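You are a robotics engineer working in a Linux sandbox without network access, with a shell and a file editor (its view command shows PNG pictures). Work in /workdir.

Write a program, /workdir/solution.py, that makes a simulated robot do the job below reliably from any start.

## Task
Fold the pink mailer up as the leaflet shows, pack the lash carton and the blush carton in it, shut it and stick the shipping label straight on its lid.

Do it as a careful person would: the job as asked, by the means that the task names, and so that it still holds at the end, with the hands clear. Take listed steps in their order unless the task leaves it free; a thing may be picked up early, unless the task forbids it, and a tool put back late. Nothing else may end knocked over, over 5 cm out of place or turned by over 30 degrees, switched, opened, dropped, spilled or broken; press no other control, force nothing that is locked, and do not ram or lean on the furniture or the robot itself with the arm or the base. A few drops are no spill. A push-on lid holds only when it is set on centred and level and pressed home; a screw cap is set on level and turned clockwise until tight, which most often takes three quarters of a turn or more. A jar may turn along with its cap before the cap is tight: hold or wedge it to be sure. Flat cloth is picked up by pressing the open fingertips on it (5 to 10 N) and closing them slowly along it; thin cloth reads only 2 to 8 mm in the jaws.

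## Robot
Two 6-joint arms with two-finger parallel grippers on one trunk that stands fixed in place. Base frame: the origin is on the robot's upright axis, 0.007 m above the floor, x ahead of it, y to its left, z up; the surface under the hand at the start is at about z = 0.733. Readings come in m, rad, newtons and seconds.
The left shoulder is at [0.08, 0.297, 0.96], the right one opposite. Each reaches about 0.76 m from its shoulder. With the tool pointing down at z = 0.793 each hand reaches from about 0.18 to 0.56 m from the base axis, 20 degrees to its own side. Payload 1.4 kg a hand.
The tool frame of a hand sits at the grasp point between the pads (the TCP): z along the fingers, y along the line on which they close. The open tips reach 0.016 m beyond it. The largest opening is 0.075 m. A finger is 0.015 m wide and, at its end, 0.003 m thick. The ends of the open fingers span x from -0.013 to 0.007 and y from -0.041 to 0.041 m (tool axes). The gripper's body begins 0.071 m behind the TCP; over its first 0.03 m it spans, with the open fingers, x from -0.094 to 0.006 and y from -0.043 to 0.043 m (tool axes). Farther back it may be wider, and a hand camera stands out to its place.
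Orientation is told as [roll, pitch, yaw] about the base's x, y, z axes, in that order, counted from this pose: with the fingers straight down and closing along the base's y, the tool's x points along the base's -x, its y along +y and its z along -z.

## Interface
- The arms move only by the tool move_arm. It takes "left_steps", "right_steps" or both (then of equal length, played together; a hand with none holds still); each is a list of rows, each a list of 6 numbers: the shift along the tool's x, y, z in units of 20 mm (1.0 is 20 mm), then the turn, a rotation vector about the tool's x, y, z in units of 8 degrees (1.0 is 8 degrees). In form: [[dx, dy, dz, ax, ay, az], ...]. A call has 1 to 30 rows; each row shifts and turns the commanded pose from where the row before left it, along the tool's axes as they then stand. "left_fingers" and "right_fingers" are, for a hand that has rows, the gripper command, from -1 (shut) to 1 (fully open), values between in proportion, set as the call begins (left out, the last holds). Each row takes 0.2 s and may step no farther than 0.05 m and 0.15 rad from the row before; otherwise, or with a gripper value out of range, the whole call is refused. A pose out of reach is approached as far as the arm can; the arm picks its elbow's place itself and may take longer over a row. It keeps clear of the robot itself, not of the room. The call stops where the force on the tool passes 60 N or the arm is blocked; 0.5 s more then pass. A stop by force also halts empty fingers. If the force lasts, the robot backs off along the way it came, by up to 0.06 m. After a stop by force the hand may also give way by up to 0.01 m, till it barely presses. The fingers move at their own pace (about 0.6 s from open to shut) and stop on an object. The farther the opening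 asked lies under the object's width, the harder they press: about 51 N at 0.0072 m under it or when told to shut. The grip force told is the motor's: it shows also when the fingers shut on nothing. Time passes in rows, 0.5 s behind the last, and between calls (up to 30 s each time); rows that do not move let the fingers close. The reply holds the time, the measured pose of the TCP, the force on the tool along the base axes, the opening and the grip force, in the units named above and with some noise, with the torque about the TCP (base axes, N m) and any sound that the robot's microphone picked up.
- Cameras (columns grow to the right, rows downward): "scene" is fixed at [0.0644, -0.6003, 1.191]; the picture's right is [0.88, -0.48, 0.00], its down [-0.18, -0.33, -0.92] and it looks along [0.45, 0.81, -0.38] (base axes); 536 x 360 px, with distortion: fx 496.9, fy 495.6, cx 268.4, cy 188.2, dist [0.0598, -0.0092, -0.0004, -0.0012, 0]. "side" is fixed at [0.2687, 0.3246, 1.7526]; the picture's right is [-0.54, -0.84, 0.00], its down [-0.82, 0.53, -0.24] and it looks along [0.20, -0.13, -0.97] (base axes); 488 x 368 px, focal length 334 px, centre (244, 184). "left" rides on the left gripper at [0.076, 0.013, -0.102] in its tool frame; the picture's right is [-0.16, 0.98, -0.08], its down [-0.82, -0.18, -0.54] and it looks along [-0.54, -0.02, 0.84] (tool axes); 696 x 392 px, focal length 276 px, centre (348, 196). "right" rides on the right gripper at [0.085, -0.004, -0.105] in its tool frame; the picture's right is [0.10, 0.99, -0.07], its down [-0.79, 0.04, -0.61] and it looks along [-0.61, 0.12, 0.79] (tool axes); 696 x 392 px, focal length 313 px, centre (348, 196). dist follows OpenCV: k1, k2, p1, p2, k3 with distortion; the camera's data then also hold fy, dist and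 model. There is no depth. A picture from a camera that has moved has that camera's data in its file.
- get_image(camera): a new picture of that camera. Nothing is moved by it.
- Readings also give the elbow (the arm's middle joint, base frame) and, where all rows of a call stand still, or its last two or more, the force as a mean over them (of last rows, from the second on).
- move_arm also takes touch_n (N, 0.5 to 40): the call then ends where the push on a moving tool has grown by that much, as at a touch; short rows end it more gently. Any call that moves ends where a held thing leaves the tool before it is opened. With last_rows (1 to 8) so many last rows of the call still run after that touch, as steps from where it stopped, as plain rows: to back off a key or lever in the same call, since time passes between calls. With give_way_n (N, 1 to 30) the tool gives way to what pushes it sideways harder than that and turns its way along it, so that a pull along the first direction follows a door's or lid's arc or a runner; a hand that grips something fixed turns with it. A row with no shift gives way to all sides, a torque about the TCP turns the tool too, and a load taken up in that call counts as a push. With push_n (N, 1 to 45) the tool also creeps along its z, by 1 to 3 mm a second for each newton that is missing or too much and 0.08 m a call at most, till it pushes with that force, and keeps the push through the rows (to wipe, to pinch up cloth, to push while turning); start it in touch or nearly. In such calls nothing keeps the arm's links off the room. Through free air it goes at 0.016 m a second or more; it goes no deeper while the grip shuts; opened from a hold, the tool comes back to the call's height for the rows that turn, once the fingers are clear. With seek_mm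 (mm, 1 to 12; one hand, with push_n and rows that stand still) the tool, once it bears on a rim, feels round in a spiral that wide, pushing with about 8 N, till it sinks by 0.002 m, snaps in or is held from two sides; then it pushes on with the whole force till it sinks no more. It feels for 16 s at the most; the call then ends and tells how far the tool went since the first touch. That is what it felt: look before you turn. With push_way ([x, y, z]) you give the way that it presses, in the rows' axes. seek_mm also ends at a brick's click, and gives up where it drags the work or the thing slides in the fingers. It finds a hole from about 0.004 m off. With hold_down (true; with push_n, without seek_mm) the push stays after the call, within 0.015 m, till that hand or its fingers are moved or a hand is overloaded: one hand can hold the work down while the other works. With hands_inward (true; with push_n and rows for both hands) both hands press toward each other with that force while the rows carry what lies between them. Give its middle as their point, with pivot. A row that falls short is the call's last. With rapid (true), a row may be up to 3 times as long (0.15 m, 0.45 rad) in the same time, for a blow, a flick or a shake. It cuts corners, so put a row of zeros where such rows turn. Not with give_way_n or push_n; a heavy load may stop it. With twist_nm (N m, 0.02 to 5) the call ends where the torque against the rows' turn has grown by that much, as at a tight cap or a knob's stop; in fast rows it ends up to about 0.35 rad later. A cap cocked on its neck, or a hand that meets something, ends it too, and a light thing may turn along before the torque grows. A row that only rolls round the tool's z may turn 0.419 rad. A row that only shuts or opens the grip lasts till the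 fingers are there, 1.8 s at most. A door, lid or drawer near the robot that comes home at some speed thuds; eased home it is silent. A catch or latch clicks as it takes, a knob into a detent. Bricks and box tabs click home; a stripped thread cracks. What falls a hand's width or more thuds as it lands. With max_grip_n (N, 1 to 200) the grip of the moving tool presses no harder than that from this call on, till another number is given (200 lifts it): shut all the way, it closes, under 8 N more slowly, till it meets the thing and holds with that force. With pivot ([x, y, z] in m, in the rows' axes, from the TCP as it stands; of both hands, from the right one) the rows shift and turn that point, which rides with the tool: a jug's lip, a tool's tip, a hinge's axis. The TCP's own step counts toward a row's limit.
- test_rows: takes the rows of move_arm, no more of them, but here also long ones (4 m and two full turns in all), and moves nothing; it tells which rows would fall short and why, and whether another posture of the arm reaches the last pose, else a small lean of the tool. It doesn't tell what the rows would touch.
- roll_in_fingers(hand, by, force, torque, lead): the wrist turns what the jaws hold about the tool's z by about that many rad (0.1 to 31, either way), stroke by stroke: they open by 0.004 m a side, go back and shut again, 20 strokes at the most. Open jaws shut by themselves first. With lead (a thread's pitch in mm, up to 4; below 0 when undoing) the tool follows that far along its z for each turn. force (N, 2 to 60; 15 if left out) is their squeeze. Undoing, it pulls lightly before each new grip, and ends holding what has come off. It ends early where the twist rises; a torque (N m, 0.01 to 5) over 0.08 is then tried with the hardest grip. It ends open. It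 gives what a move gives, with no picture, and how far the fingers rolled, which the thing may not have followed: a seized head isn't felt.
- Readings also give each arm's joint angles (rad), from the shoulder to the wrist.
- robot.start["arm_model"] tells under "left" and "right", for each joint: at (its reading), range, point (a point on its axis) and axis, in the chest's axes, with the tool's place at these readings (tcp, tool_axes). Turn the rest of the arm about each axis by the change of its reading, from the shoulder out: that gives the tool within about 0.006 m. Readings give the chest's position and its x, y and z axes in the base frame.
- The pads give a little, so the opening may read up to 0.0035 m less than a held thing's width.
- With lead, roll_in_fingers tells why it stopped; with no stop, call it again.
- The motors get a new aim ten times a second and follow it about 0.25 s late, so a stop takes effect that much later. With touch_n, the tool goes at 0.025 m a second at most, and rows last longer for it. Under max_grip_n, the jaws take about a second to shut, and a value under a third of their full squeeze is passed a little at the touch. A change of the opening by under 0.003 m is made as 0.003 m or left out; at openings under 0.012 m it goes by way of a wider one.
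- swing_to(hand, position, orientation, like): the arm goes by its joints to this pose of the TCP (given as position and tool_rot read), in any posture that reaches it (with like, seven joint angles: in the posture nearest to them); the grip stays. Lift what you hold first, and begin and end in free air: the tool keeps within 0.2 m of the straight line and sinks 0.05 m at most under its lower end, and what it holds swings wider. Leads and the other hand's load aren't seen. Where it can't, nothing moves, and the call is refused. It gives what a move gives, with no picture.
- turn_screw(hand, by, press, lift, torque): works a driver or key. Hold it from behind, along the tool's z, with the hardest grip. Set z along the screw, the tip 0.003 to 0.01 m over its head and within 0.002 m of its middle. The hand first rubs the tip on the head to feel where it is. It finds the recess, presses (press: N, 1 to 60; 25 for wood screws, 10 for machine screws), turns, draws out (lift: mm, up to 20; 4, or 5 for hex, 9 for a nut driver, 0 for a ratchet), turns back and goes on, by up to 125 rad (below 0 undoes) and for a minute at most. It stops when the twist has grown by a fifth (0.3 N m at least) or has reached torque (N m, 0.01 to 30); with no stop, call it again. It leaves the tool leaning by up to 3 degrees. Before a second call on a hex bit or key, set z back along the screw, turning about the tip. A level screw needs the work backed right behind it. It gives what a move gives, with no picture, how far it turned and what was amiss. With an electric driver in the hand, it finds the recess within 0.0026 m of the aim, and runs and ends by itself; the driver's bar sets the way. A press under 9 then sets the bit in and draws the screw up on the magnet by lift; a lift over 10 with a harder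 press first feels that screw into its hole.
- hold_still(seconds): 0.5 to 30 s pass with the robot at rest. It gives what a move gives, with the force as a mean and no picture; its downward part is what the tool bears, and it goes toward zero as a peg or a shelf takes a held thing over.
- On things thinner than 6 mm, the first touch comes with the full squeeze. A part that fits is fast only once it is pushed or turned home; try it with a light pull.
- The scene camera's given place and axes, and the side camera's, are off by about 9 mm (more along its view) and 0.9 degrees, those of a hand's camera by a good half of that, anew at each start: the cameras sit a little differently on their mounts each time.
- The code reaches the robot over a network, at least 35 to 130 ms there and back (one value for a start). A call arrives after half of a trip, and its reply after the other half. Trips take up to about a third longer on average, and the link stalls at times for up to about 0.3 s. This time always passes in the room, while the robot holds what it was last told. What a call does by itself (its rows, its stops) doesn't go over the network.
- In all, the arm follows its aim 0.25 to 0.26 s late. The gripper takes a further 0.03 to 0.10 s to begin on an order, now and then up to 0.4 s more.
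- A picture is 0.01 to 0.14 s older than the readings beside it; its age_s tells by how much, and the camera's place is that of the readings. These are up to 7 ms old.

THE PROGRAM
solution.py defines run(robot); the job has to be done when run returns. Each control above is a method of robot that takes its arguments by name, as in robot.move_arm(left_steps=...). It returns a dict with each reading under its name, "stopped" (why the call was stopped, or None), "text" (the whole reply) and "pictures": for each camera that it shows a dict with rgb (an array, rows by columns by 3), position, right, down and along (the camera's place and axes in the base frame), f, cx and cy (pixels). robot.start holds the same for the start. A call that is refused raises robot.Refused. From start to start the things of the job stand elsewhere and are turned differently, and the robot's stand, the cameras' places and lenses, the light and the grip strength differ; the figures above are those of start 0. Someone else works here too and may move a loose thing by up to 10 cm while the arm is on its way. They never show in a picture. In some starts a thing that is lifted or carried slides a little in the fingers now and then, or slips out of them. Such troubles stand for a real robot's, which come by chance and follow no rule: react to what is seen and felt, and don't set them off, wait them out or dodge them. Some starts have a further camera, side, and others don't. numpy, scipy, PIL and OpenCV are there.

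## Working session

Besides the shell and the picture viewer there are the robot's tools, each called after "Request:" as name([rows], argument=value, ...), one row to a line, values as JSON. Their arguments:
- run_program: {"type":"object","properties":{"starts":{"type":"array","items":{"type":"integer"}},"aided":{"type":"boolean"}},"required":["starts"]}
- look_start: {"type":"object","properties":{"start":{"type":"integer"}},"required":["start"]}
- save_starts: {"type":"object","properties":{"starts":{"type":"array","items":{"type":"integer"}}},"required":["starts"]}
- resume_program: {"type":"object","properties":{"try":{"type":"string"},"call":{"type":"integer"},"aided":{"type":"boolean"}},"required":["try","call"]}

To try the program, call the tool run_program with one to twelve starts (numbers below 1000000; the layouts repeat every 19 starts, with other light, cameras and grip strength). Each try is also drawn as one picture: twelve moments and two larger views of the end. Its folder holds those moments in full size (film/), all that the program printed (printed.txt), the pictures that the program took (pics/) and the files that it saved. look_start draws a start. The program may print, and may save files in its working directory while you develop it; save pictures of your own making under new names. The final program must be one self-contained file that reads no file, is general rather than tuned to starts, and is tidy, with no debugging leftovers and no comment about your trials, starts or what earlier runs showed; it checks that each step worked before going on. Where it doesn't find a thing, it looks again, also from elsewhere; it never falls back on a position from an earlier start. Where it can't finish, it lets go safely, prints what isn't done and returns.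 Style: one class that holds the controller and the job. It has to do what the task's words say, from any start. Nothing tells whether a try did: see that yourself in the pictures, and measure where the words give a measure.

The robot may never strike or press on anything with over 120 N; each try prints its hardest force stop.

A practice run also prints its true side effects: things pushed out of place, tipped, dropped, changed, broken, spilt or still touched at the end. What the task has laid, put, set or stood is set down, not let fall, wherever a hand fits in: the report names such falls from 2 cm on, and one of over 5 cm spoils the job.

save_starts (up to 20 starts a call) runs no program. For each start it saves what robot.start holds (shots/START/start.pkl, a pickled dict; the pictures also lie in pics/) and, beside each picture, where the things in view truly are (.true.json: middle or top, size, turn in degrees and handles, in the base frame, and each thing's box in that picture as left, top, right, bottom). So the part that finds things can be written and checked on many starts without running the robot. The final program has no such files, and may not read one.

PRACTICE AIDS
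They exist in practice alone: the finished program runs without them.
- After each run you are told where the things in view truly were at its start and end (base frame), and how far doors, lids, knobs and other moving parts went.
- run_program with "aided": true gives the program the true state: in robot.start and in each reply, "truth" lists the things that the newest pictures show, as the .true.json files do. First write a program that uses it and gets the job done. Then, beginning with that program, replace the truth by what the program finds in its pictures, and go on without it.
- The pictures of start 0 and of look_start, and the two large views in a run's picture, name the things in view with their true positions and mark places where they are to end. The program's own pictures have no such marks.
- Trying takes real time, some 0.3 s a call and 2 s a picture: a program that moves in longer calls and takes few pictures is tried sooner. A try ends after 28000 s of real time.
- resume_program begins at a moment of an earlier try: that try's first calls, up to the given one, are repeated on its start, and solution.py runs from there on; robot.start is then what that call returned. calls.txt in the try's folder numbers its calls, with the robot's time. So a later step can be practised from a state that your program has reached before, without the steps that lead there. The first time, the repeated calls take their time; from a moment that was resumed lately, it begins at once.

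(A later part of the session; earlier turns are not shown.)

```bash
cd /workdir && cp -r src src_v11 && python3 - <<'E'
from ed import sub
f='a_head'
sub(f,'''A pose is a 4x4 matrix. The mailer's frame lies on the table under the middle of its floor,
with x toward a side wall, y toward the lid and z up.
"""''','''A pose is a 4x4 matrix. The mailer's frame lies on the table under the middle of its floor,
with x toward a side wall, y toward the lid and z up. Its creases' angles are in degrees from flat.
A path point is a pose of the fingertips together with the force and torque that they exert there.
"""''')
sub(f,'''DOWN = np.diag([-1.0, 1.0, -1.0])
TIP = np.array([0.0, 0.0, 16.0])
BASE = np.eye(4)
SLACK = np.zeros((2, 3))
HOLD = 12.5
MOST_LEAD = 162
''','''
DOWN = np.diag([-1.0, 1.0, -1.0])  # the tool's axes with the fingers straight down
TIP = np.array([0.0, 0.0, 16.0])  # the point between the fingertips, in the tool's frame
BASE = np.eye(4)
SLACK = np.zeros((2, 3))  # no force and no torque
HOLD = 12.5  # how hard a hand presses the mailer on the table while the other works
MOST_LEAD = 162  # how far a command may lie beyond the place where the hand presses
''')
sub(f,"# The mailer's die cut.\n","# The mailer's die cut, the point about which the blank is turned, and how far onto the table it may be slid.\n")
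sub(f,'''def require(condition, trouble):
''','''def require(condition, trouble):
    """Ends the present attempt at a stage unless the condition holds."""
''')
sub(f,'''def from_rotvec(vec):
''','''def from_rotvec(vec):
    """The rotation matrix of a rotation vector."""
''')
sub(f,'''def to_rotvec(rot):
''','''def to_rotvec(rot):
    """The rotation vector of a rotation matrix."""
''')
sub(f,'''def pose(place=(0, 0, 0), rot=None):
''','''def pose(place=(0, 0, 0), rot=None):
    """The pose given by a place and a rotation matrix."""
''')
sub(f,'''def level_pose(x, y, z, yaw):
''','''def level_pose(x, y, z, yaw):
    """A pose that is turned about the upright alone."""
''')
sub(f,'''def yaw_of(frame):
''','''def yaw_of(frame):
    """How far a frame is turned about the upright."""
''')
sub(f,'''def invert(frame):
''','''def invert(frame):
    """The pose that undoes a pose."""
''')
sub(f,'''def carry(frame, points):
''','''def carry(frame, points):
    """Where points that are given in a frame lie outside it."""
''')
sub(f,'''def between(a, b, share):
''','''def between(a, b, share):
    """The pose that lies by a share of the straight way from a to b."""
''')
sub(f,'''def unit(vec):
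''','''def unit(vec):
    """Vectors scaled to the length 1."""
''')
sub(f,'''def wrap(angle, period=2 * np.pi):
''','''def wrap(angle, period=2 * np.pi):
    """The angle nearest to zero that differs from an angle by whole periods."""
''')
sub(f,'''def ball_gap(some, others):
''','''def ball_gap(some, others):
    """The least gap between two sets of balls."""
''')
sub(f,'''def camera_pose(picture):
''','''def camera_pose(picture):
    """A camera's pose as its picture tells it."""
''')
sub(f,'''def in_view(view, pixels, depth, border=3):
''','''def in_view(view, pixels, depth, border=3):
    """Which of the projected points lie before the camera and inside its picture."""
''')
sub(f,'''def log_colour(rgb):
''','''def log_colour(rgb):
    """A smoothed picture in logs, where light and colour casts are offsets."""
''')
sub(f,'''"""The fingertip pose nearest to tip that the arm can take from these joint angles; it gives up orientation first."""''','''"""The fingertip pose nearest to tip that the arm can take from these joint angles; orientation yields first."""''')
sub(f,'''        score = cv2.filter2D(np.float32(image), -1, inside - 0.5 * around * (1 - inside), borderType=cv2.BORDER_CONSTANT)
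''','''        kernel = inside - 0.5 * around * (1 - inside)
        score = cv2.filter2D(np.float32(image), -1, kernel, borderType=cv2.BORDER_CONSTANT)
''')
sub(f,'''            matches.append((view, found, shown, (pixels + offset[:, None] * normals)[found], normals[found] / max(0.7, span / 5)))
''','''            edge = pixels + offset[:, None] * normals
            matches.append((view, found, shown, edge[found], normals[found] / max(0.7, span / 5)))
''')
sub(f,'''            return [((project(view, moved[found])[0] - targets) * across).sum(1) for view, found, _, targets, across in matches]

        numbers = least_squares(lambda x: np.concatenate(misfits(x) + [x / 2] * 8), numbers, loss="cauchy", max_nfev=8).x
''','''            return [((project(view, moved[found])[0] - targets) * across).sum(1)
                    for view, found, _, targets, across in matches]

        fit = least_squares(lambda x: np.concatenate(misfits(x) + [x / 2] * 8), numbers, loss="cauchy", max_nfev=8)
        numbers = fit.x
''')
sub(f,'''"""The panels' corners (eight each), points along their edges and the points a step on, each with its panel's index."""''','''"""The panels' corners (eight each), points along their edges and the points a step on, with their panels."""''')
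sub(f,'''MODEL = panel_model()
EXTENTS''','''MODEL = panel_model()

# The middle and half the size of each panel.
EXTENTS''')

f='b_core'
sub(f,'''        self.reading = robot.start
        self.aim = {hand: self.read_tool(hand) for hand in SIDE}
        self.errors = {hand: np.zeros(12) for hand in SIDE}
        self.trim = {hand: np.zeros(6) for hand in SIDE}
        self.goal = {hand: (self.aim[hand] @ pose(TIP), SLACK) for hand in SIDE}
        self.load = {hand: SLACK for hand in SIDE}
        pictures = robot.start["pictures"]
        self.mount = {hand: invert(self.aim[hand]) @ camera_pose(pictures[hand]) for hand in SIDE}
        self.fixed_eye = {name: camera_pose(pictures[name]) for name in pictures if name not in SIDE}
        self.table = 740.0
        self.middle = 0.0
        self.box = self.held = pose((400, 0, self.table))
        self.label = self.corner = None
        self.cartons, self.places, self.way_back = {}, {}, {}
        self.rolled, self.adrift = set(), set()
        self.angles = dict.fromkeys(PANELS, 0.0)
        self.heard = []
        self.colours, self.unhidden = {}, {}
''','''        self.reading = robot.start
        self.heard = []

        self.aim = {hand: self.read_tool(hand) for hand in SIDE}  # the tool poses last commanded
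        self.goal = {hand: (self.aim[hand] @ pose(TIP), SLACK) for hand in SIDE}  # the path points behind them
        self.load = {hand: SLACK for hand in SIDE}  # each hand's own push, without what it meets the other's with
        self.errors = {hand: np.zeros(12) for hand in SIDE}  # each arm's calibration
        self.trim = {hand: np.zeros(6) for hand in SIDE}  # the joints' corrections for friction and weight
        self.adrift = set()  # the hands whose commands a stop has reset
        self.way_back = {}  # the paths on which hands put back what they carry

        pictures = robot.start["pictures"]
        self.mount = {hand: invert(self.aim[hand]) @ camera_pose(pictures[hand]) for hand in SIDE}
        self.fixed_eye = {name: camera_pose(pictures[name]) for name in pictures if name not in SIDE}
        self.colours = {}  # how the table and the card look to each camera in use
        self.unhidden = {}  # the pixels of the hands' cameras that the open fingers leave free

        self.table = 740.0  # the table's height, measured in the calibration
        self.corner = None  # the frame at the table's near left corner
        self.middle = 0.0  # the y about which the hands look round
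        self.box = pose((400, 0, self.table))  # the mailer's frame
        self.held = self.box  # that frame as it was when a hand took the front wall
        self.angles = dict.fromkeys(PANELS, 0.0)
        self.rolled = set()  # the sides that are locked
        self.places = {}  # the mailer's frame for each stage
        self.cartons = {}  # each carton's frame and size
        self.label = None  # the label's frame on its feeder
''')
sub(f,'''    def read_tool(self, hand):
''','''    def read_tool(self, hand):
        """The tool's pose as the motors read it."""
''')
sub(f,'''    def read_joints(self, hand):
''','''    def read_joints(self, hand):
        """The arm's joint angles as the motors read them."""
''')
sub(f,'''    def tool(self, hand):
''','''    def tool(self, hand):
        """The tool's pose, corrected for the arm's errors and for how it gives under a push."""
''')
sub(f,'''    def opening(self, hand):
        return 1000 * self.reading[hand + "_gripper_width"]

    def force(self, hand):
        return np.asarray(self.reading[hand + "_wrist_force"], float)
''','''    def opening(self, hand):
        """How far the jaws are open."""
        return 1000 * self.reading[hand + "_gripper_width"]
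''')
sub('dev/devlib.py','j.force(h)','np.array(j.reading[h+"_wrist_force"])')
sub(f,'''    def look(self, camera):
''','''    def look(self, camera):
        """A view: a new picture with its camera's corrected pose."""
''')
sub(f,'''                stops[hand] += [self.command(hand, on_the_way(hand, start, tip, i / count), load + (push - load) * i / count)
                                for i in range(1, count + 1)]
''','''                stops[hand] += [self.command(hand, on_the_way(hand, start, tip, share), load + (push - load) * share)
                                for share in np.arange(1, count + 1) / count]
''')
sub(f,'''            slip = re.search(r"row (\\d+).*left the tool", self.reading["stopped"] or "")
            twist = re.search(r"(\\w+) hand out of reach.*row (\\d+):.*posture; short by 0.0 m", self.reading["text"])
            if twist and not np.any(np.round(rows[twist[1]][first + int(twist[2]) - 1], 3)):
                self.aim[twist[1]], self.adrift, slip = self.read_tool(twist[1]), set(SIDE), twist
            if slip:
                index = served[first + int(slip.groups()[-1]) - 1]
                return self.send({hand: aims[index:] for hand, aims in stops.items()}, options)
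            self.check_call()

    def wait(self, seconds):
''','''            row = self.harmless_end({hand: steps[first:] for hand, steps in rows.items()})
            if row is not None:
                return self.send({hand: aims[served[first + row]:] for hand, aims in stops.items()}, options)
            self.check_call()

    def harmless_end(self, rows):
        """The index of the row at which the last call ended early although it may go on, or None.

        That is so where the jaws' load gave way, and where a hand that stands still has been twisted by the work.
        """
        slip = re.search(r"row (\\d+).*left the tool", self.reading["stopped"] or "")
        twist = re.search(r"(\\w+) hand out of reach.*row (\\d+):.*posture; short by 0.0 m", self.reading["text"])
        if twist and not np.any(np.round(rows[twist[1]][int(twist[2]) - 1], 3)):
            self.aim[twist[1]], self.adrift = self.read_tool(twist[1]), set(SIDE)
            return int(twist[2]) - 1
        return int(slip[1]) - 1 if slip else None

    def wait(self, seconds):
        """Lets time pass while the hands keep their places and pushes."""
''')
sub(f,'''        hands = [hand for hand in SIDE if self.reading["stopped"] or hand + " hand out of reach" in self.reading["text"]]
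''','''        stopped = self.reading["stopped"]
        hands = [hand for hand in SIDE if stopped or hand + " hand out of reach" in self.reading["text"]]
''')
sub(f,'''require(not hands, self.reading["stopped"] or "a place was out of reach")''','''require(not hands, stopped or "a place was out of reach")''')
sub(f,'''    def clicked(self):
''','''    def clicked(self):
        """Whether a click has been heard since the sounds were last forgotten."""
''')
sub(f,''' if "click" in line or "thud" in line]''',''' if "click" in line]''')

f='c_see'
sub(f,'''        self.colours[views[0]["name"]] = [np.median(c - np.mean(c, 1)[:, None], 0) + np.median(c) for c in found.values()]
''','''        self.colours[views[0]["name"]] = [np.median(colours - np.mean(colours, 1)[:, None], 0) + np.median(colours)
                                          for colours in found.values()]
''')
sub(f,'''"""The mean of images, one for each view, laid out at a height over the table; and how many views saw each place."""''','''"""The mean of images, one for each view, laid out at a height over the table; and how many show each place."""''')
sub(f,'''            layers, seen = self.top_view(view, np.dstack([image, view["rgb"].max(2)]).astype(np.float32), self.table + height)
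''','''            layers = np.dstack([image, view["rgb"].max(2)]).astype(np.float32)
            layers, seen = self.top_view(view, layers, self.table + height)
''')
sub(f,'''        self.corner = level_pose(0, 0, self.table, yaw) @ pose((ahead, 255 + 5 * left.argmax() if left.max() > 0.12 else 800, 0))
''','''        aside = 255 + 5 * left.argmax() if left.max() > 0.12 else 800
        self.corner = level_pose(0, 0, self.table, yaw) @ pose((ahead, aside, 0))
''')
sub(f,'''        labels, count = ndimage.label(cv2.medianBlur(cv2.morphologyEx(top, cv2.MORPH_CLOSE, np.ones((5, 5), np.uint8)), 21))
''','''        top = cv2.medianBlur(cv2.morphologyEx(top, cv2.MORPH_CLOSE, np.ones((5, 5), np.uint8)), 21)
        labels, count = ndimage.label(top)
''')
sub(f,'''        points = {lean: spot(BASE, target - rot @ [15 - 0.5 * distance, 0, distance], rot) for lean, rot in rots.items()}
''','''        beyond = [15 - 0.5 * distance, 0, distance]
        points = {lean: spot(BASE, target - rot @ beyond, rot) for lean, rot in rots.items()}
''')
sub(f,'''            for camera in set(self.fixed_eye) - set(self.colours):''','''            for camera in sorted(set(self.fixed_eye) - set(self.colours)):''')
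sub(f,'''        raise RuntimeError("the label was not found on its feeder")

''','''        raise RuntimeError("the label was not found on its feeder")
''')

f='c_track'
sub(f,'''        edges = (slope**2).sum(2) / ((np.abs(slope)**2).sum(2) + 0.1) * (1 - cv2.dilate(dark, np.ones((7, 7), np.uint8)))
''','''        lit = 1 - cv2.dilate(dark, np.ones((7, 7), np.uint8))
        edges = (slope**2).sum(2) / ((np.abs(slope)**2).sum(2) + 0.1) * lit
''')
sub(f,'''        return dict(view, pink=cv2.resize(np.float32(pink * ~other), None, fx=0.5, fy=0.5, interpolation=cv2.INTER_AREA),
                    edges=edges, pixel=min(pixel, 1.3))
''','''        pink = cv2.resize(np.float32(pink * ~other), None, fx=0.5, fy=0.5, interpolation=cv2.INTER_AREA)
        return dict(view, pink=pink, edges=edges, pixel=min(pixel, 1.3))
''')
sub(f,'''"""The pink area and the other area that the mailer would cover in the views, and the length of its edges seen."""''','''"""The pink and the other area that the mailer would cover in the views, and the length of its edges seen."""''')
sub(f,'''            x, y = (np.abs(eye[..., i] + share * rays[..., i] - EXTENTS[:, i, None]) < EXTENTS[:, i + 2, None] for i in (0, 1))
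''','''            x, y = (np.abs(eye[..., i] + share * rays[..., i] - EXTENTS[:, i, None]) < EXTENTS[:, i + 2, None]
                    for i in (0, 1))
''')
sub(f,'''        place = np.clip(self.box[0, 3] - 10, 380, 440), np.clip(self.box[1, 3], -100, 200) + 200 * side, self.table + 150
        return spot(BASE, place, aimed(slant(20, -65 * side), slant(90, 150 * side)))
''','''        x, y = np.clip(self.box[0, 3] - 10, 380, 440), np.clip(self.box[1, 3], -100, 200) + 200 * side
        return spot(BASE, (x, y, self.table + 150), aimed(slant(20, -65 * side), slant(90, 150 * side)))
''')
sub(f,'''        return [name for name in list(PANELS)[1:] if "top" not in name and ("wing" in name or name.split()[0] not in self.rolled)
                and not (self.rolled and name in ("front", "back"))]
''','''        return [name for name in list(PANELS)[1:] if "top" not in name
                and ("wing" in name or name.split()[0] not in self.rolled)
                and not (self.rolled and name in ("front", "back"))]
''')

f='d_plan'
sub(f,'''        """How far a carton at a frame is from all that the blank will sweep, the other carton and the table's edge."""''','''        """How far a carton at a frame is from what the blank will sweep, the other carton and the table's edge."""''')
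sub(f,'''        return spot(BASE, place, hand_rot(-4 * SIDE[hand], np.clip((450 - np.hypot(x, y)) / 4.5, -25, 0), np.arctan2(y, x) / DEG / 2), push)
''','''        pitch = np.clip((450 - np.hypot(x, y)) / 4.5, -25, 0)
        return spot(BASE, place, hand_rot(-4 * SIDE[hand], pitch, np.arctan2(y, x) / DEG / 2), push)
''')
sub(f,'''        path = [point(poses[0], 9, z) for z in (70, 10)] + [point(poses[0], 9, 0, 1), point(poses[0], 7, 0, 4), point(poses[0], 0, 0, 4, 1)]
''','''        path = [point(poses[0], *step) for step in ((9, 70), (9, 10), (9, 0, 1), (7, 0, 4), (0, 0, 4, 1))]
''')
sub(f,'''            return min(self.ease(hand, *(self.on_table(hand, place) for place in places)), self.table_margin(places) - 10)
''','''            ease = self.ease(hand, *(self.on_table(hand, place) for place in places))
            return min(ease, self.table_margin(places) - 10)
''')
sub(f,'''            poses = [level_pose(x, y, self.table, yaw) @ pose(-HUB) for x, y, yaw in start + shares * np.subtract(end, start)]
''','''            poses = [level_pose(x, y, self.table, yaw) @ pose(-HUB)
                     for x, y, yaw in start + shares * np.subtract(end, start)]
''')
sub(f,'''                ease = -200 if abreast < 0.5 else min(footing(hand, *seat) for both in seats.round(-1) for hand, seat in zip(SIDE, both))
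''','''                footings = (footing(hand, *seat) for both in seats.round(-1) for hand, seat in zip(SIDE, both))
                ease = -200 if abreast < 0.5 else min(footings)
''')
sub(f,'''            ahead = [other for other in states if other != state and 0 <= np.sign(swing) * (other[2] - state[2]) < 76 * DEG]
''','''            ahead = [other for other in states
                     if other != state and 0 <= np.sign(swing) * (other[2] - state[2]) < 76 * DEG]
''')
sub(f,'''        def first_clear(x, heading, least, most, points, margin):
''','''        def first_clear(x, heading, least, most, points, margin):
            """The frame farthest to the right at which points of it keep a margin from the feeder."""
''')
sub(f,'''        def footing(hand, x, y):
''','''        def footing(hand, x, y):
            """How easily a hand stands on the table at a place."""
''')
sub(f,'''        def stroke(start, end):
''','''        def stroke(start, end):
            """The cost, the best nooks and the poses of a stroke between two states (the hub's x and y, the yaw)."""
''')
sub(f,'''        def best(state, left):
            if state == final or not left:''','''        def best(state, strokes):
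            """The least cost of getting to the final state in so many strokes, and the next state on that way."""
            if state == final or not strokes:''')
sub(f,'best(other, left - 1)','best(other, strokes - 1)')
E
./build.sh; awk 'length>120{print NR": "length}' solution.py | tr '\n' ' '; grep -n "heard" src/*.py
```

```text
1265: 121 1292: 128 1317: 125 1324: 146 1325: 127 1331: 122 1344: 127 1348: 123 1389: 126 1410: 145 1414: 136 1415: 122 1428: 121 1430: 135 1475: 123 1477: 125 1483: 183 1486: 132 1495: 174 1513: 137 1514: 149 1524: 132 1535: 125 1536: 160 1551: 140 1560: 126 1562: 143 1570: 124 1598: 148 1610: 128 1620: 140 1621: 175 1626: 134 1628: 195 1664: 122 1669: 128 1673: 158 1749: 121 1761: 127 1770: 128 1788: 125 1819: 123 1843: 129 1869: 126 1872: 140 1875: 132 1900: 136 1911: 124 1912: 133 1914: 125 1945: 131 2067: 121 src/b_core.py:7:        self.heard = []
src/b_core.py:194:        self.heard += [line for line in reply["text"].splitlines() if "click" in line]
src/b_core.py:199:        """Whether a click has been heard since the sounds were last forgotten."""
src/b_core.py:200:        return any("click" in sound for sound in self.heard)
src/h_job.py:36:            self.heard = []
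```

```bash
cd /workdir && python3 - <<'E'
from ed import sub
f='b_core'
sub(f,"        self.heard = []\n","        self.clicked = False  # whether a click has been heard since a side was begun\n")
sub(f,'''        self.heard += [line for line in reply["text"].splitlines() if "click" in line]
''','''        self.clicked |= "click" in reply["text"]
''')
sub(f,'''    def clicked(self):
        """Whether a click has been heard since the sounds were last forgotten."""
        return any("click" in sound for sound in self.heard)

''','')
sub('dev/devlib.py',"j.__dict__.setdefault('adrift',set());","j.__dict__.setdefault('adrift',set()); j.__dict__.setdefault('clicked',False);")
f='d_plan'
t=open('src/d_plan.py').read()
t=t[:t.index('    def slide_blank(')]+'''    def slide_blank(self, target):
        """Takes the flat blank between two fingertips and slides it toward a pose, as far as one stroke goes."""
        (left, right), poses = self.plan_stroke(target)
        paths = {"left": self.in_nook("left", left, right, poses), "right": self.in_nook("right", right, left, poses)}
        self.box = poses[-1]
        self.move(fingers={hand: 0 for hand in SIDE}, speed=200, **{hand: path[:2] for hand, path in paths.items()})
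        self.settle(*SIDE, within=2); status(self, "over", *SIDE)
        self.move(speed=100, **{hand: path[2:-3] for hand, path in paths.items()}); status(self, f"slid to {yaw_of(self.box) / DEG + 90:.0f}", *SIDE)

        # Where friction has kept the hands back, they push harder.
        for _ in range(2):
            lags = {hand: -self.lag(hand) * [1, 1, 0] for hand in SIDE}
            if max(map(np.linalg.norm, lags.values())) > 10:
                self.move(**{hand: [(self.goal[hand][0], self.goal[hand][1] + [np.clip(0.18 * lag, -6, 6), (0, 0, 0)])]
                             for hand, lag in lags.items()}); status(self, "slid on", *SIDE)
        self.move(**{hand: path[-3:] for hand, path in paths.items()})

    def bring_blank(self):
        """Slides the flat blank until it lies with its lid away from the robot and its left back ear in reach."""
        target = self.places["flat"]
        for stroke in range(10):
            ahead, aside = (self.box - target)[:2, 3]
            straight = abs(wrap(yaw_of(target) - yaw_of(self.box))) < (6 + stroke) * DEG
            in_reach = carry(self.box, (-147, 88, 0))[0] < 480 + 2 * stroke
            if straight and in_reach and ahead > -15 and -25 < aside < 60:
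                return
            self.slide_blank(target)
            self.locate(SIDE)
        raise RuntimeError("the flat mailer could not be slid into place")

'''
open('src/d_plan.py','w').write(t)
E
cat > src/e_fold.py <<'E'
    # ---------------------------------------------------------------- path points on the mailer

    def near(self, hand, place, along, camera=(0, -1, 0), push=(0, 0, 0), pad=(0, 0, 0), on=BASE, at=None):
        """A path point in the mailer's frame, given for the left hand and mirrored for the right.

        pad leads from place to the middle of the jaws; on is a panel's frame that carries it all along.
        """
        mirror = np.diag([SIDE[hand], 1, 1])
        flip = mirror @ on[:3, :3]
        rot = aimed(flip @ along, flip @ camera)
        shift = rot[:, 1] * np.sign(rot[:, 1] @ flip @ pad) * np.linalg.norm(pad)
        at = None if at is None else mirror @ at
        return spot(self.box, mirror @ carry(on, place) + shift, rot, mirror @ push, at)

    def panel(self, name, **angles):
        """A panel's frame in the mailer's, with some creases at other angles; wing stands for the left wing."""
        return folded({**self.angles, **angles, "left wing": angles.get("wing", 0)})[name]

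    def place_of(self, hand):
        """Where a hand's fingertips are in the mailer's frame, mirrored for the right hand."""
        return carry(invert(self.box), self.tip(hand)[:3, 3]) * [SIDE[hand], 1, 1]

    def lag(self, hand):
        """How far a hand's fingertips are from their goal, along the base's axes."""
        return (self.tip(hand) - self.goal[hand][0])[:3, 3]

    def shifted(self, hand, by=(0, 0, 0)):
        """The path point, without a push, that lies by so much (mailer's axes, mirrored) from the hand's goal."""
        return pose(self.box[:3, :3] @ (np.array([SIDE[hand], 1, 1]) * by)) @ self.goal[hand][0], SLACK

    def rise(self, hand, height=110):
        """Path points that take the load off a hand and raise it clear of the walls."""
        return [self.shifted(hand), self.shifted(hand, (0, -10, max(0, height - self.place_of(hand)[2])))]

    def aside(self, hand):
        """A path point beside the tray from which the hand can go in clear of the open lid."""
        return self.near(hand, (-180, -50, 120), slant(40, 0), (-1, -0.4, 0))

    def let_go(self, hand, back, width=30):
        """Takes the load off a hand, opens it to width and draws it back."""
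        if self.load[hand].any():
            self.go(hand, [self.shifted(hand)])
        self.go(hand, [self.shifted(hand)] * 2 + [self.shifted(hand, back)], width)

    def grip(self, hand, force=200):
        """Shuts the jaws where they are; gives the width of what they hold."""
        for _ in range(3):
            self.go(hand, [self.goal[hand]] * (2 if force > 50 else 4), 0, squeeze=force)
            if self.reading[hand + "_finger_force"] > 1.2:
                break
        return self.opening(hand)

    def grip_card(self, hand, name):
        """Shuts the jaws and makes sure that they hold card."""
        require(1 < self.grip(hand) < 12, f"the {hand} hand missed the {name}")

    # ---------------------------------------------------------------- the front and back walls

    def on_floor(self, y, z, press=0):
        """A path point for the right hand over the middle line of the mailer's floor."""
        return self.near("right", (0, y, z), slant(32, 2), slant(90, -192), (0, 0, -press))

    def hold_floor(self, y):
        """Presses the mailer's floor on the table with the right hand's shut fingers."""
        self.go("right", [self.on_floor(y, z) for z in (60, 10, 4)] + [self.on_floor(y, 4, 25)], 0, speed=200); status(self, "hold", "right")

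    def round_ear(self, y, pitch, radius, angle, lean, inward=0, lift=0, pad=0, z=0):
        """A path point for the left hand on an arc about the crease of a left ear whose wall lies flat."""
        c, s = np.cos(angle * DEG), np.sin(angle * DEG)
        return self.near("left", (-95 - radius * c, y, z + radius * s), slant(lean, 0) + [0, pitch, 0],
                         push=(inward * c + lift * s, 0, lift * c - inward * s), pad=(pad, 0, 0))

    def prise_ear(self, y, push):
        """Runs the shut fingers along the table against a flat ear's cut edge and bends it up, so that it stays ajar."""
        arc = partial(self.round_ear, y, 0)
        self.go("left", [arc(EAR + 8, 0, 3, z=z) for z in (60, 8)], 0, speed=200)
        path = [arc(EAR + off, 0, 3, inward, lift)
                for off, inward, lift in ((8, 0, -4), (8, 0, -4), (4, 3, -4), (0, push + 0.5, -4), (0, push, -1))]
        path += [arc(EAR, angle, 3 - 0.4 * angle, push, 1.6 * min(1, angle / 13))
                 for angle in 46 * np.array([0, 0.1, 0.25, 0.5, 0.75, 1])]
        self.go("left", path, speed=100); status(self, "V", "left")
        self.go("left", [arc(EAR + 2, 40, -10), arc(EAR + 20, 30, 5)], 0)

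    def pinch_ear(self, y, pitch):
        """Gets a finger under an ear that is ajar and pinches it; tells whether it is in the jaws."""
        arc = partial(self.round_ear, y, pitch, pad=15)
        self.go("left", [arc(EAR + 20, 16, 35), arc(EAR + 12, 0, 48, z=10)], 30); status(self, "before", "left")
        self.go("left", [arc(EAR - 10, 0, 48, 1, z=9)], speed=60); status(self, "in", "left")
        self.go("left", [arc(EAR - 14, 28, 48, 2, 1), arc(EAR - 26, 42, 48, 1, 1)], speed=80); status(self, "under", "left")
        self.go("left", [arc(EAR - 26, 42, 48, pad=0)], 0, speed=40, squeeze=200); status(self, "grip", "left")
        return self.opening("left") > 1

    def take_ear(self, wall, pitch):
        """Pinches a wall's left ear; gives a function for path points that swing the wall."""
        way = PANELS[wall][1][1]
        for push in (5.8, 7, 8, 7):
            self.prise_ear(82 * way, push)
            if self.pinch_ear(90 * way, pitch):
                break
            self.let_go("left", (-40, 0, 50))
            self.locate(["left"], {f"left {wall} ear": 0})
        else:
            raise RuntimeError(f"the {wall} wall's ear could not be pinched")
        grasp = invert(self.box) @ self.tip("left")

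        def point(angle, push=(0, 0, 0), back=0):
            tip = folded({wall: angle})[wall] @ grasp @ pose((0, 0, -back))
            return spot(self.box, tip[:3, 3], tip[:3, :3], push)

        return point

    def on_front_wall(self, hand, angle, push=(0, 0, 0), back=0, lift=0, x=-45, lean=30, draw=1 / 3, at=None):
        """The path point at which a hand has the front wall between its jaws."""
        along = slant(90, 90 - lean)
        return self.near(hand, (x, -82.5, CARD / 2) - back * along, along, (-1, 0, 0), push,
                         on=pose((0, -lift * draw, lift)) @ folded({"front": angle})["front"], at=at)

    def on_wing(self, wall, lid=0, push=(0, 0, 0), depth=0, lift=0, tilt=0, dip=30, rake=11, gap=0, at=None):
        """The path point at which the left hand has the lid's wing in its jaws; the floor tilts on its front edge."""
        frame = pose((0, -56.5 - lift / 3, lift), turn(0, tilt * DEG)) @ pose((0, 56.5, 0))
        frame = frame @ folded({"back": wall - tilt, "lid": lid})["lid"]
        along = turn(1, rake * DEG) @ slant(90, -dip)
        place = (-96, 184, CARD / 2) + depth * along
        return self.near("left", place, along, push=push, pad=(0, 0, gap / 2), on=frame, at=at)

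    def bend_back_wall(self, target):
        """Bends the back wall up a little by its left ear, and draws the blank by that ear to a pose."""
        self.hold_floor(30)
        ear = self.take_ear("back", -0.2)
        self.go("left", [ear(15, (0, -0.5, 2)), ear(35, (0, -1, 1.5)), ear(58, (0, -1, 1)), ear(58, (0, 0, -3))]); status(self, 58, "left"); snap(self, "l")
        self.go("left", [ear(30, (0, 0, -1))])

        self.go("right", [self.on_floor(30, 4), self.on_floor(30, 60)], speed=200); status(self, "free", "left")
        self.box = target
        self.move(speed=120, left=[ear(30)], right=[self.on_floor(-36, 60)])
        trim = self.trim["left"]
        self.settle("left", within=3); status(self, "drawn", "left")
        self.hold_floor(-36)
        self.trim["left"] = trim
        self.go("left", [ear(30, back=back) for back in (0, 0, 0, 50)], 26); status(self, "off", "left")

    def raise_front_wall(self):
        """Pulls the front wall up by its left ear and takes it over with the right hand."""
        if not self.load["right"].any():
            self.hold_floor(-36)
        ear, wall = self.take_ear("front", 0.45), partial(self.on_front_wall, "right")
        self.go("left", [ear(15, (0, 0.5, 2)), ear(32, (0, 1, 1.5)), ear(52, (0, 1, 1)), ear(52, (0, 0, -3))]); status(self, 50, "left")
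        self.go("right", self.rise("right", 80) + [wall(56, back=66)], 31, speed=200); status(self, "over", "left")
        self.go("right", [wall(50, back=55), wall(50)], speed=60); snap(self, "f")
        self.grip_card("right", "front wall"); status(self, "pinch", "right")
        self.go("left", [ear(50, back=back) for back in (0, 0, 0, 50)], 26); status(self, "off", "left")

    def take_front_wall(self, hand, point):
        """Pinches the front wall once it stands up; point gives the hand's path points for how far back it is."""
        self.go(hand, [self.aside(hand), point(back=66)], 42, speed=200)
        self.go(hand, [point()])
        self.grip_card(hand, "front wall"); status(self, "grip", hand)

    def leave_front_wall(self, hand):
        """Lets go of the front wall and takes the hand aside."""
        self.let_go(hand, (-30, 0, 55), 34)
        self.go(hand, [self.aside(hand)], speed=200)

    def crease_front_wall(self):
        """Bends the front wall well beyond upright with the right hand, so that it stays up."""
        def wall(angle, press=0):
            return self.on_front_wall("right", angle, (0, 0, -press), at=(-30, -15, 0))

        self.move(right=[wall(70, 6)] + [wall(130, 6)] * 4, left=[self.shifted("left", (-30, 0, 20))]); status(self, "bent", "right"); snap(self, "r t")
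        self.go("right", [wall(90, 2), wall(64)])

    def take_wing(self):
        """Swings the blank up on a left finger under the lid's wing, and pinches that wing.

        The right hand has the front wall meanwhile.
        """
        def low(x, y, z):
            return self.near("left", (x, y, z), slant(53, 5), pad=(0, 0, 36))

        wall = partial(self.on_front_wall, "right")
        self.box = self.box @ pose((0, -30, 0))
        if self.angles["back"] > 38:
            way = [self.on_wing(self.angles["back"], self.angles["lid"], depth=depth, dip=10, rake=22)
                   for depth in (-70, 0)]
            swing = []
        else:
            way = [low(-190, 170, 70), low(-175, 185, 14), low(-96, 190, 14)]
            swing = [(46, 5, 8, 36, -4, 27, 24, 0), (50, 10, 22, 55, 10, 22, 6, 0),
                     (54, 15, 37, 74, 22, 15, 6, 15), (56, 15, 48, 90, 30, 11, 6, 15)]
        self.move(fingers={"left": 72}, speed=200, right=[wall(46)],
                  left=[self.shifted("left", (-20, 0, 40))] + way[:-1]); status(self, "by", "left")
        self.go("left", way[-1:], speed=100); status(self, "in", "left")
        for front, lift, tilt, angle, dip, rake, gap, away in swing:
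            self.box, pull = self.box @ pose((0, away, 0)), 1.3 * slant(180 + angle, 90)
            self.move(fingers={"left": gap + 3}, left=[self.on_wing(angle, 0, pull, 0, lift, tilt, dip, rake, gap)],
                      right=[wall(front, 0.3 * pull, lift=lift)]); status(self, "swung", "left", "right")
        self.grip_card("left", "lid's wing"); status(self, "lid", "left", "right")

    def crease_back_wall(self):
        """Bends the back wall well beyond upright between the hands on the wing and on the front wall."""
        wall = partial(self.on_front_wall, "right")
        depth = self.place_of("left")[0] + 96 + self.place_of("right")[0] + 45

        def bend(*steps):
            left, right = [], []
            for front, lift, tilt, angle, lid, pull, press in steps:
                if lift:
                    at = (-25, 20, 70 + lift + 1.5 * tilt)
                    right.append(wall(front, (0, pull, press), lift=lift, at=at))
                else:
                    at = carry(folded({"back": angle})["back"], (-70, 112, 0))
                    right.append(wall(front, (0, pull, -3), at=(-70, -56.5, 0)))
                left.append(self.on_wing(angle, lid, (0, -pull, -press), depth, lift, tilt, at=at))
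            self.move(left=left, right=right); status(self, f"bend {steps[-1][3:]}", "left", "right"); snap(self, "l")

        # The wall is bent first in the air and then against the table, and held there till it sinks no more.
        bend((62, 25, 30, 96, 0, 4.5, 2.5), (66, 38, 10, 104, 0, 5.5, 3.5), (60, 48, -14, 126, -4, 10, 6))
        bend((60, 12, 0, 140, -14, 11, 7))
        bend((60, 0, 0, 142, -22, 8, 13), (62, 0, 0, 142, -42, 4, 18))
        bend((62, 0, 0, 148, -50, 2, 28))
        for _ in range(7):
            height = self.lag("left")[2]
            self.wait(7); status(self, "held", "left", "right")
            if height - 1.5 < self.lag("left")[2] < -10:
                break
        bend((62, 0, 0, 135, -45, 0, 7), (62, 0, 0, 100, -26, 0.5, 0))
        self.go("left", [self.on_wing(94, -24, depth=depth - out) for out in (0, 0, 60)], 40); status(self, "off", "left")

    # ---------------------------------------------------------------- the sides

    def holding(self, hand, angle, press=0, lift=0, back=0):
        """The path point at which a hand holds the mailer by its front wall."""
        x, lean, short = (-32, 44, 24) if hand in self.rolled else (-40, 40, 6)
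        tip, push = self.on_front_wall(hand, angle, (0, 0, -press), back + short, lift, x, lean, 0, (-25, -48, 0))
        return self.held @ invert(self.box) @ tip, push

    def upright(self):
        """The angle at which the front wall is held; leaning in, it would be in the way of the first inner wall."""
        return 89.5 if self.rolled else 86.5

    def hold_front_wall(self, hand, target=None):
        """Pinches the front wall, takes the mailer to a pose and presses it on the table with that wall upright."""
        angle, self.held = self.angles["front"], self.box
        point = partial(self.holding, hand)
        self.take_front_wall(hand, partial(point, angle))
        if target is not None:
            up, self.box, self.held = point(angle - 5, lift=8), target, target
            self.go(hand, [up] + [point(angle - 5, lift=8)] * 2)

            # A wrist that the mailer has twisted on the way takes a new grip.
            if np.linalg.norm(to_rotvec((invert(self.goal[hand][0]) @ self.tip(hand))[:3, :3])) > 0.07:
                self.go(hand, [point(angle)], speed=80); status(self, "twisted", hand)
                self.go(hand, [point(angle)] * 2, 14)
                self.grip_card(hand, "front wall")
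        self.go(hand, [point(angle, 2), point(self.upright(), HOLD)], speed=80); status(self, "hold", hand)
        require(self.opening(hand) > 1, "the front wall slipped out of the jaws")
        self.angles["front"] = self.upright()

    def fold_ear(self, hand, wall, berth):
        """Goes round an ear's end, giving it an extra berth, and sweeps it in far enough to spring back square."""
        way, name = PANELS[wall][1][1], f"left {wall} ear"

        # At four angles of the ear: the angle of its wall, the fingers' lean and heading, and the camera's heading.
        keys = {"back": ((self.angles[wall], 46, -10, -72), (88, 49, 50, -42), (88, 48, 84, -97), (85, 51, 87, -87)),
                "front": ((self.angles[wall], 45, 50, -150), (86, 45, 35, -140), (84, 40, 18, -128), (80, 34, 5, -120))}

        def point(angle, pull=0, gap=4, up=0, radius=39):
            tilt, lean, heading, camera = (np.interp(angle, (0, 55, 95, 140), values) for values in zip(*keys[wall]))
            frame = folded({wall: tilt, name: angle})[name]
            place = carry(frame, (-95 - radius, way * (76 + 7 * way), -gap)) + [0, 0, up]
            return self.near(hand, place, slant(lean, heading), slant(90, camera), frame[:3, :3] @ [pull / 4, 0, pull])

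        start, gap = min(40, self.angles[f"{hand} {wall} ear"]), 19 + 5 * way + berth
        self.go(hand, [point(0, 0, 23 + 18 * way, 60, 90), point(min(0, start), 0, gap, 6, 72)], 0, speed=200); status(self, "round", hand)
        self.go(hand, [point(start, 0, gap, 4)], speed=100); status(self, "at", hand)
        self.go(hand, [point(angle, 0.6 + angle / 50) for angle in (15, 35, 55, 75, 95)], speed=100); status(self, 90, hand)
        self.go(hand, [point(120, 2.8)] + [point(150, 3.2)] * 3, speed=100); status(self, 140, hand); snap(self, "t")
        self.go(hand, [point(125, 1), point(100, up=8), point(75, up=14), point(60, gap=14, up=16)]); status(self, "off", hand)
        self.go(hand, [self.shifted(hand, (-70, 0, 30))])

    def straighten_back_wall(self, hand):
        """Pulls the back wall upright by the ear that is folded in."""
        frame = folded({"left back ear": self.angles[hand + " back ear"]})["left back ear"]
        ear, along = carry(frame, (-128, 88, CARD / 2)), unit((0.1, -1, -0.6))

        def point(wall, back=0, push=(0, 0, 0)):
            return self.near(hand, ear - back * along, along, (0, 0, 1), push, on=self.panel("back", back=wall))

        self.go(hand, [point(self.angles["back"], back) for back in (60, 45, 0)], 34, speed=200); status(self, "astride", hand)
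        self.grip(hand, 10)
        self.go(hand, [point(100, 0, (0, -0.7, -2))] * 3); status(self, "pulled", hand)
        self.go(hand, [point(96, back) for back in (0, 0, 60)], 34)

    def lift_side(self, hand):
        """Takes a side's strip between the jaws while the other hand lifts the mailer, and bends it up at its foot."""
        def low(x, z):
            return self.near(hand, (x, -12, z), slant(50, 0) + [0, 0.6, 0], pad=(0, 0, 33))

        def point(outer, ridge, lift=0, pull=0, gap=0, back=0):
            frame, along = strip_frame(outer, ridge), unit((1, 0.6, 0))
            return self.near(hand, (-205, -12, CARD / 2) - back * along, along,
                             push=frame[:3, :3] @ [-pull, 0, lift], pad=(0, 0, gap / 2), on=frame)

        other = OTHER[hand]
        lifted = partial(self.holding, other, 90 if self.rolled else 44, 0)
        self.go(hand, [low(-255, 80), low(-250, 10)], 66, speed=200); status(self, "by", hand)
        self.go(other, [lifted(42)])
        self.go(other, [lifted(42 - np.clip(self.lag(other)[2], -12, 0))]); status(self, "lifted", other); snap(self, "F")
        require(self.opening(other) > 1, "the front wall slipped out of the jaws")
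        self.go(hand, [low(-200, 10)], speed=100); status(self, "at", hand)
        self.go(other, [lifted(0), self.holding(other, self.upright(), HOLD)], speed=80)

        self.go(hand, [point(10, 28, 1, 1, 50), point(16, 24, 2, 1, 20), point(22, 18, 3, 1)], 0, squeeze=200); status(self, "pinch", hand, other)
        self.go(hand, [point(*angles, 3.5, 1.5) for angles in [(36, 10), (55, 5), (75, 3)] + [(92, 3)] * 3]); status(self, "up", hand, other); snap(self, "f")
        self.go(hand, [point(70, 0, 1), point(50, 0)])
        self.go(hand, [point(50, 0, back=back) for back in (0, 0, 45)], 30); status(self, "off", hand, other)

    def roll_side(self, hand):
        """Stands a side's outer wall up and bends the strip over the ears, so that it ends between the open jaws."""
        def point(outer, ridge, radius, lean, pull=0, gap=0, z=-3, inward=0):
            frame = strip_frame(outer, ridge)
            return self.near(hand, carry(frame, (-168 - radius, -12, z)), slant(lean, 0) + [0, 0.55, 0],
                             push=frame[:3, :3] @ [0, 0, pull] + [inward, 0, 0], pad=(-gap / 2, 0, 0))

        def over(angle, *more, **options):
            return point(angle, max(100, ridge), 38, 15 + 0.6 * (90 - angle), *more, **options)

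        outer, ridge = self.angles[f"{hand} outer"], self.angles[f"{hand} top"] + self.angles[f"{hand} inner"]
        if ridge > 75:
            # A strip that is bent already is taken from above.
            self.go(hand, [over(outer, 0, 62, z) for z in (-60, -20, -3)], 62); status(self, "astride", hand)
            path = [over(angle, 1, 42, inward=(angle - outer) / 10) for angle in np.linspace(outer, 92, 6)]
            self.go(hand, path, 48, speed=60); status(self, "up", hand)
            return
        self.go(hand, [point(outer, ridge, 85, 40, z=-22), point(outer, ridge, 33, 46, z=-18)], 0); status(self, "under", hand)
        self.go(hand, [point(angle, ridge + 4, 33, 46 - (angle - 55) * 0.75, (angle - 45) / 25)
                       for angle in (62, 76, 90)]); status(self, "up", hand); snap(self, "f")
        self.go(hand, [point(90, ridge + 12, 37, 18, 1.8, gap) for gap in (10, 37, 64)], 64); status(self, "open", hand)
        self.go(hand, [point(90, max(angle, ridge + 12), 42, 18, 4, 64) for angle in (30, 55)]); status(self, 55, hand)
        self.go(hand, [point(90, angle, 38, 8, 4, 58) for angle in (80, 105)], 58); status(self, 105, hand); snap(self, "f")

    def lock_side(self, hand, from_above=False):
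        """Squeezes a side's inner wall against the outer one and presses its tabs into the floor's slots."""
        def astride(z, gap, press, y=2, pitch=0.7, lean=0):
            return self.near(hand, (-100 + gap / 2, y, z), (lean, pitch, -1), push=(0, 0, -press),
                             at=(-95, -30, 66) if press > 8 else None)

        def palm(z, press, lean=0):
            return astride(z, 4, press, 24, 0.9, lean)

        if from_above:
            self.go(hand, [astride(90, 24, 0, -25), astride(18, 24, 0, -2)], 44)
        else:
            for gap, z, press in ((48, 39, 5), (38, 26, 5), (29, 17, 1)):
                self.go(hand, [astride(z, gap, press, 12 - gap / 2, 0.8 - gap / 200)], gap, squeeze=200); status(self, gap, hand)
        require(self.lag(hand)[2] < 22, "the jaws did not get astride the side wall")

        # Rocking lifts the tabs over the floor while the jaws shut.
        rocking = [astride(18, 24 - 14 * share, -1, -2, 0.66, 0.13 * np.sin(np.pi * share))
                   for share in np.linspace(-0.2, 1.1, 14).clip(0, 1)]
        for squeeze in (24, 36, 200, 200):
            if self.opening(hand) > 9.6:
                self.go(hand, rocking, 0, squeeze=squeeze); status(self, f"soft {squeeze}", hand)

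        # With the jaws just loose, the palm presses on the ridge; canting them wedges tabs off the slots' edges.
        for press, cant in ((14, 0), (16, 0.2), (26, 0.24)):
            if self.clicked or not 6 < self.opening(hand) < 13:
                break
            for width in (14.5, 10.5):
                self.go(hand, [self.shifted(hand)] * 2 + [palm(21, 0)], width, squeeze=200); status(self, f"palm {width}", hand)
            if cant:
                self.go(hand, [palm(19, 0, -cant)]); status(self, "canted", hand)
            self.go(hand, [palm(17, press, min(0, lean)) for lean in np.arange(-cant, 0.03, 0.02)]); status(self, f"pressed {press}", hand)
        self.let_go(hand, (0, -40, 85), 40)

    def press_ridge(self, hand):
        """Presses the tabs of a rolled side home with the fingertips."""
        def point(z, press=0):
            return self.near(hand, (-89, -8, z), (0.08, 0.45, -1), (-1, 0, 0), (0, 0, -press))

        self.go(hand, [self.aside(hand), point(90), point(74)], 0, speed=200)
        for press in (6, 15, 25):
            self.go(hand, [point(66, press)] * 2); status(self, press, hand)
        self.go(hand, [point(68), point(100), self.aside(hand)], speed=200); status(self, "off")
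E
cat > src/f_lid.py <<'E'

    # ---------------------------------------------------------------- the lid

    def over_tray(self, hand):
        """A path point from which the hand can come down on the open lid."""
        return self.near(hand, (-170, 10, 220), slant(35, 10), (-1, 0, 0))

    def turn_wing(self, hand):
        """Pinches a wing, pulls the lid upright by it and bends it so that it stays half way in."""
        def point(lid, angle, back=0, pull=0):
            along = turn(1, (11 - angle / 10) * DEG) @ slant(90, -35)
            return self.near(hand, (-108, 184, CARD / 2) - back * along, along, push=(0, -pull, 0),
                             on=self.panel("left wing", lid=lid, wing=angle))

        lid, wing = self.angles["lid"], self.angles[hand + " wing"]
        self.go(hand, [self.aside(hand), point(lid, wing, 75), point(lid, wing)], 44, speed=200); status(self, "astride", hand); snap(self, "t")
        self.grip_card(hand, "lid's wing")
        if lid < -6:
            self.go(hand, [point(lid / 2, wing, 0, 2)] + [point(14, 20, 0, 3)] * 2); status(self, "upright", hand)
        self.go(hand, [point(0, angle) for angle in (35, 60, 85, 102)]); status(self, "turned", hand); snap(self, "t f")
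        self.go(hand, [point(0, 80), point(0, 60), point(0, 50, 70)], 44); status(self, "off", hand)
        self.angles["lid"] = 0

    def fold_wing(self, hand, jaws):
        """Pushes a wing on round with one finger and narrows the jaws over it and the lid; it springs back square."""
        def point(angle, push=0, gap=3, radius=39, width=66):
            frame = self.panel("left wing", lid=self.angles["lid"] + 2.5 * push * np.cos(angle * DEG), wing=angle)
            place = carry(frame, (-87.2 - radius, 172 + angle / 17, -gap))
            return self.near(hand, place, slant(42, 0), (1, 0, 0), push * frame[:3, 2], (0, width / 2, 0))

        half_round = self.near(hand, (-190, 20, 130), slant(45, 0))
        self.go(hand, [half_round, point(20, 0, 16, 80), point(40, 0, 8, 28)], 66, speed=200); status(self, "at", hand); snap(self, "t")
        self.go(hand, [point(54, 0.5, 3, 29), point(70, 3, 3, 32), point(90, 3.3, 3, 34)], speed=100); status(self, 90, hand); snap(self, "t")
        self.go(hand, [point(115, 3.3, 3, 35), point(135, 3.3, 3, 37)], speed=100); status(self, 135, hand); snap(self, "t f")
        path = [point(angle, 0, 2, 38, width) for angle, width in [(135, 50), (145, 26)] + [(165, 14)] * 3]
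        self.go(hand, path, jaws, squeeze=200); status(self, 170, hand); snap(self, "t")
        path = [path[-1], point(150, 0, 2, 34, 36), point(120, 0, 2, 34), point(80, 0, 40, 34)]
        self.go(hand, path + [half_round, self.aside(hand)], 66); status(self, "off", hand)

    def fold_tuck(self, hand):
        """Pinches the tuck flap on the upright lid and bends it so that it stays half way in."""
        def point(angle, lid, back=0):
            along = slant(90, -65)
            return self.near(hand, (-55, 258, CARD / 2) - back * along, along, (-1, 0, 0),
                             on=self.panel("tuck", lid=lid, tuck=angle))

        above = self.near(hand, (-115, carry(self.panel("lid"), (0, 270, 0))[1], 215), slant(30, 0), (-1, 0, 0))
        self.go(hand, [self.over_tray(hand), above, point(0, self.angles["lid"])], 36, speed=200); status(self, "at", hand)
        self.grip_card(hand, "tuck flap")
        self.go(hand, [point(angle, -5) for angle in (20, 45, 70, 92)]); status(self, 90, hand)
        self.go(hand, [point(70, -3), point(45, 0)]); status(self, 45, hand)
        self.go(hand, [point(45, 0, back) for back in (0, 0, 50)], 36); status(self, "off", hand)

    def lower_lid(self):
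        """Pushes the lid down with its tuck flap outside, so that it stays half shut."""
        def point(lid, up=0, press=0):
            place = carry(self.panel("tuck", lid=lid), (-10, 250, 0)) + [0, 20, up]
            return self.near("left", place, slant(35, 0), (-1, 0, 0), (0, 0, -press))

        lid = self.angles["lid"]
        self.go("left", [self.over_tray("left"), point(lid, 45)], 40, speed=200); status(self, "over", "left")
        self.go("left", [point(lid, 3)] + [point(angle, 0, 1.8) for angle in np.linspace(lid + 12, 80, 5)], speed=100); status(self, 80, "left")
        self.go("left", [point(50), point(45, 40)]); status(self, "off", "left")

    def horn(self, y, z, pitch, push=(0, 0, 0)):
        """The path point at which the back of a left finger, with the jaws 60 mm open, faces the tuck flap."""
        return self.near("left", (20, y, z), slant(pitch, 90) + [0.6, 0, 0], (-1, 0, 0), push, (0, -30, 0))

    def behind(self, x=-12, y=64.5, z=33, push=0):
        """The path point at which the right hand backs the mailer's back wall."""
        return self.near("right", (x, y, z), slant(58, 0), push=(0, -push, 0), at=(-25, y, 55))

    def hook_tuck(self):
        """Bends the tuck flap in by its edge with a left finger, which ends between it and the front wall."""
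        def bend(lid, tuck, pitch, force):
            """Pushes the flap's edge toward the lid's hinge; tells by how much the finger fell short."""
            edge = carry(self.panel("tuck", lid=lid, tuck=tuck), (0, 286, 0))
            push = force * unit([0, 56.5, 57] - edge)
            self.move(speed=60, left=[self.horn(edge[1] - 5.5, edge[2] - 18, pitch, push)],
                      right=[self.behind(push=0.9 * push[1])]); status(self, f"bend {tuck} {force:.1f}", "left", "right"); snap(self, "L", 1.5)
            return -self.lag("left") @ self.box[:3, 1]

        lid, tuck = self.angles["lid"], self.angles["tuck"]
        _, y, z = carry(self.panel("tuck"), (0, 286, 0))
        self.move(fingers={"left": 60, "right": 46}, speed=200,
                  left=[self.horn(y - 24, z + 25, 0)] * 2 + [self.horn(y - 22, z - 18, -8)],
                  right=[self.behind(-130, 74, 120), self.behind(-30, 74, 50), self.behind()])
        self.settle(*SIDE); status(self, "behind", *SIDE)
        force = 0
        for *step, more in ((lid, tuck + 12, -8, 1.2), (lid / 2 + 21, 78, -6, 0.8), (41, 98, -2, 0.5),
                            (43, 112, 4, 0.3), (50, 112, 10, 0), (58, 112, 18, 0)):
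            force = np.clip(force + more + 0.08 * bend(*step, force + more), 0, 4.5)
        self.move(left=[self.horn(-49, 46, 27)] * 2, right=[self.behind()]); status(self, "hooked", *SIDE); snap(self, "L", 1.5)

    def tuck_in(self):
        """Pushes the lid down with the right jaws astride its front edge; the left finger serves as a shoehorn."""
        def fork(lid, up=0, press=0):
            place = carry(self.panel("lid", lid=lid), (-66, 229 - 27 / np.sin(lid * DEG), 0)) + [0, -19, up]
            return self.near("right", place, slant(52, 0), (-1, 0, 0), (0, -0.4 * press * np.cos(lid * DEG), -press))

        self.go("right", [self.behind(y=84), self.behind(-70, 80, 135), fork(50, 45)], 34, speed=200)
        self.settle("right", within=2); status(self, "above", *SIDE)
        self.go("right", [fork(54, 3), fork(60, 0, 3)], speed=60)
        for press in (6, 10, 14):
            self.go("right", [fork(70, 0, press)] * 2, speed=60)
            if self.tip("right")[2, 3] < fork(63, 6)[0][2, 3]:
                break
        status(self, f"in{'abcd'[press // 4 - 1]}", *SIDE); snap(self, "L f", 1.2)
        self.move(speed=60, left=[self.horn(-55, 66, 27), self.horn(-66, 105, 27)], right=[fork(72, 0, 5)]); status(self, "out", *SIDE)
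        self.move(speed=100, left=[self.shifted("left", (-60, -20, 20))], right=[fork(85, 0, 6)])
        self.go("right", [fork(85), fork(85), fork(85, 40)], 50); status(self, "shut", *SIDE)

    def on_top(self, hand, x, y, up, press=0):
        """The path point at which shut fingertips press on the shut lid."""
        return self.near(hand, (x, y, LID_TOP + up), slant(25, 0), (-1, 0, 0), (0, 0, -press))

    def press_lid(self):
        """Presses the lid home and holds it there until its crease has set."""
        point = partial(self.on_top, "right", -30, -22)
        self.go("right", [point(45), point(0), point(0, 14)], 0, speed=100)
        self.wait(7); status(self, "held", "right")
        height = self.place_of("right")[2]
        self.go("right", [point(0), point(70)]); status(self, "off", "right")
        require(abs(height - LID_TOP) < 10, "the lid did not go down")
E
python3 - <<'E'
from ed import sub
sub('a_head','CARD = 2.7\nLID_TOP = 64.2\n','CARD = 2.7\nEAR = 52\nLID_TOP = 64.2\n')
sub('a_head','''def arm_frames(hand, joints):''','''def strip_frame(outer, ridge):
    """The left inner wall's pose for an angle of the outer wall and a bend at the ridge between them."""
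    return folded({"left outer": outer, "left top": ridge / 2, "left inner": ridge / 2})["left inner"]


def arm_frames(hand, joints):''')
sub('b_core','''    def send(self, stops, options):''','''    def go(self, hand, path, width=None, **options):
        """Takes one hand through path points, its jaws going to a width as it sets out."""
        self.move(fingers=None if width is None else {hand: width}, **options, **{hand: path})

    def send(self, stops, options):''')
E
```

```text
(no output)
```

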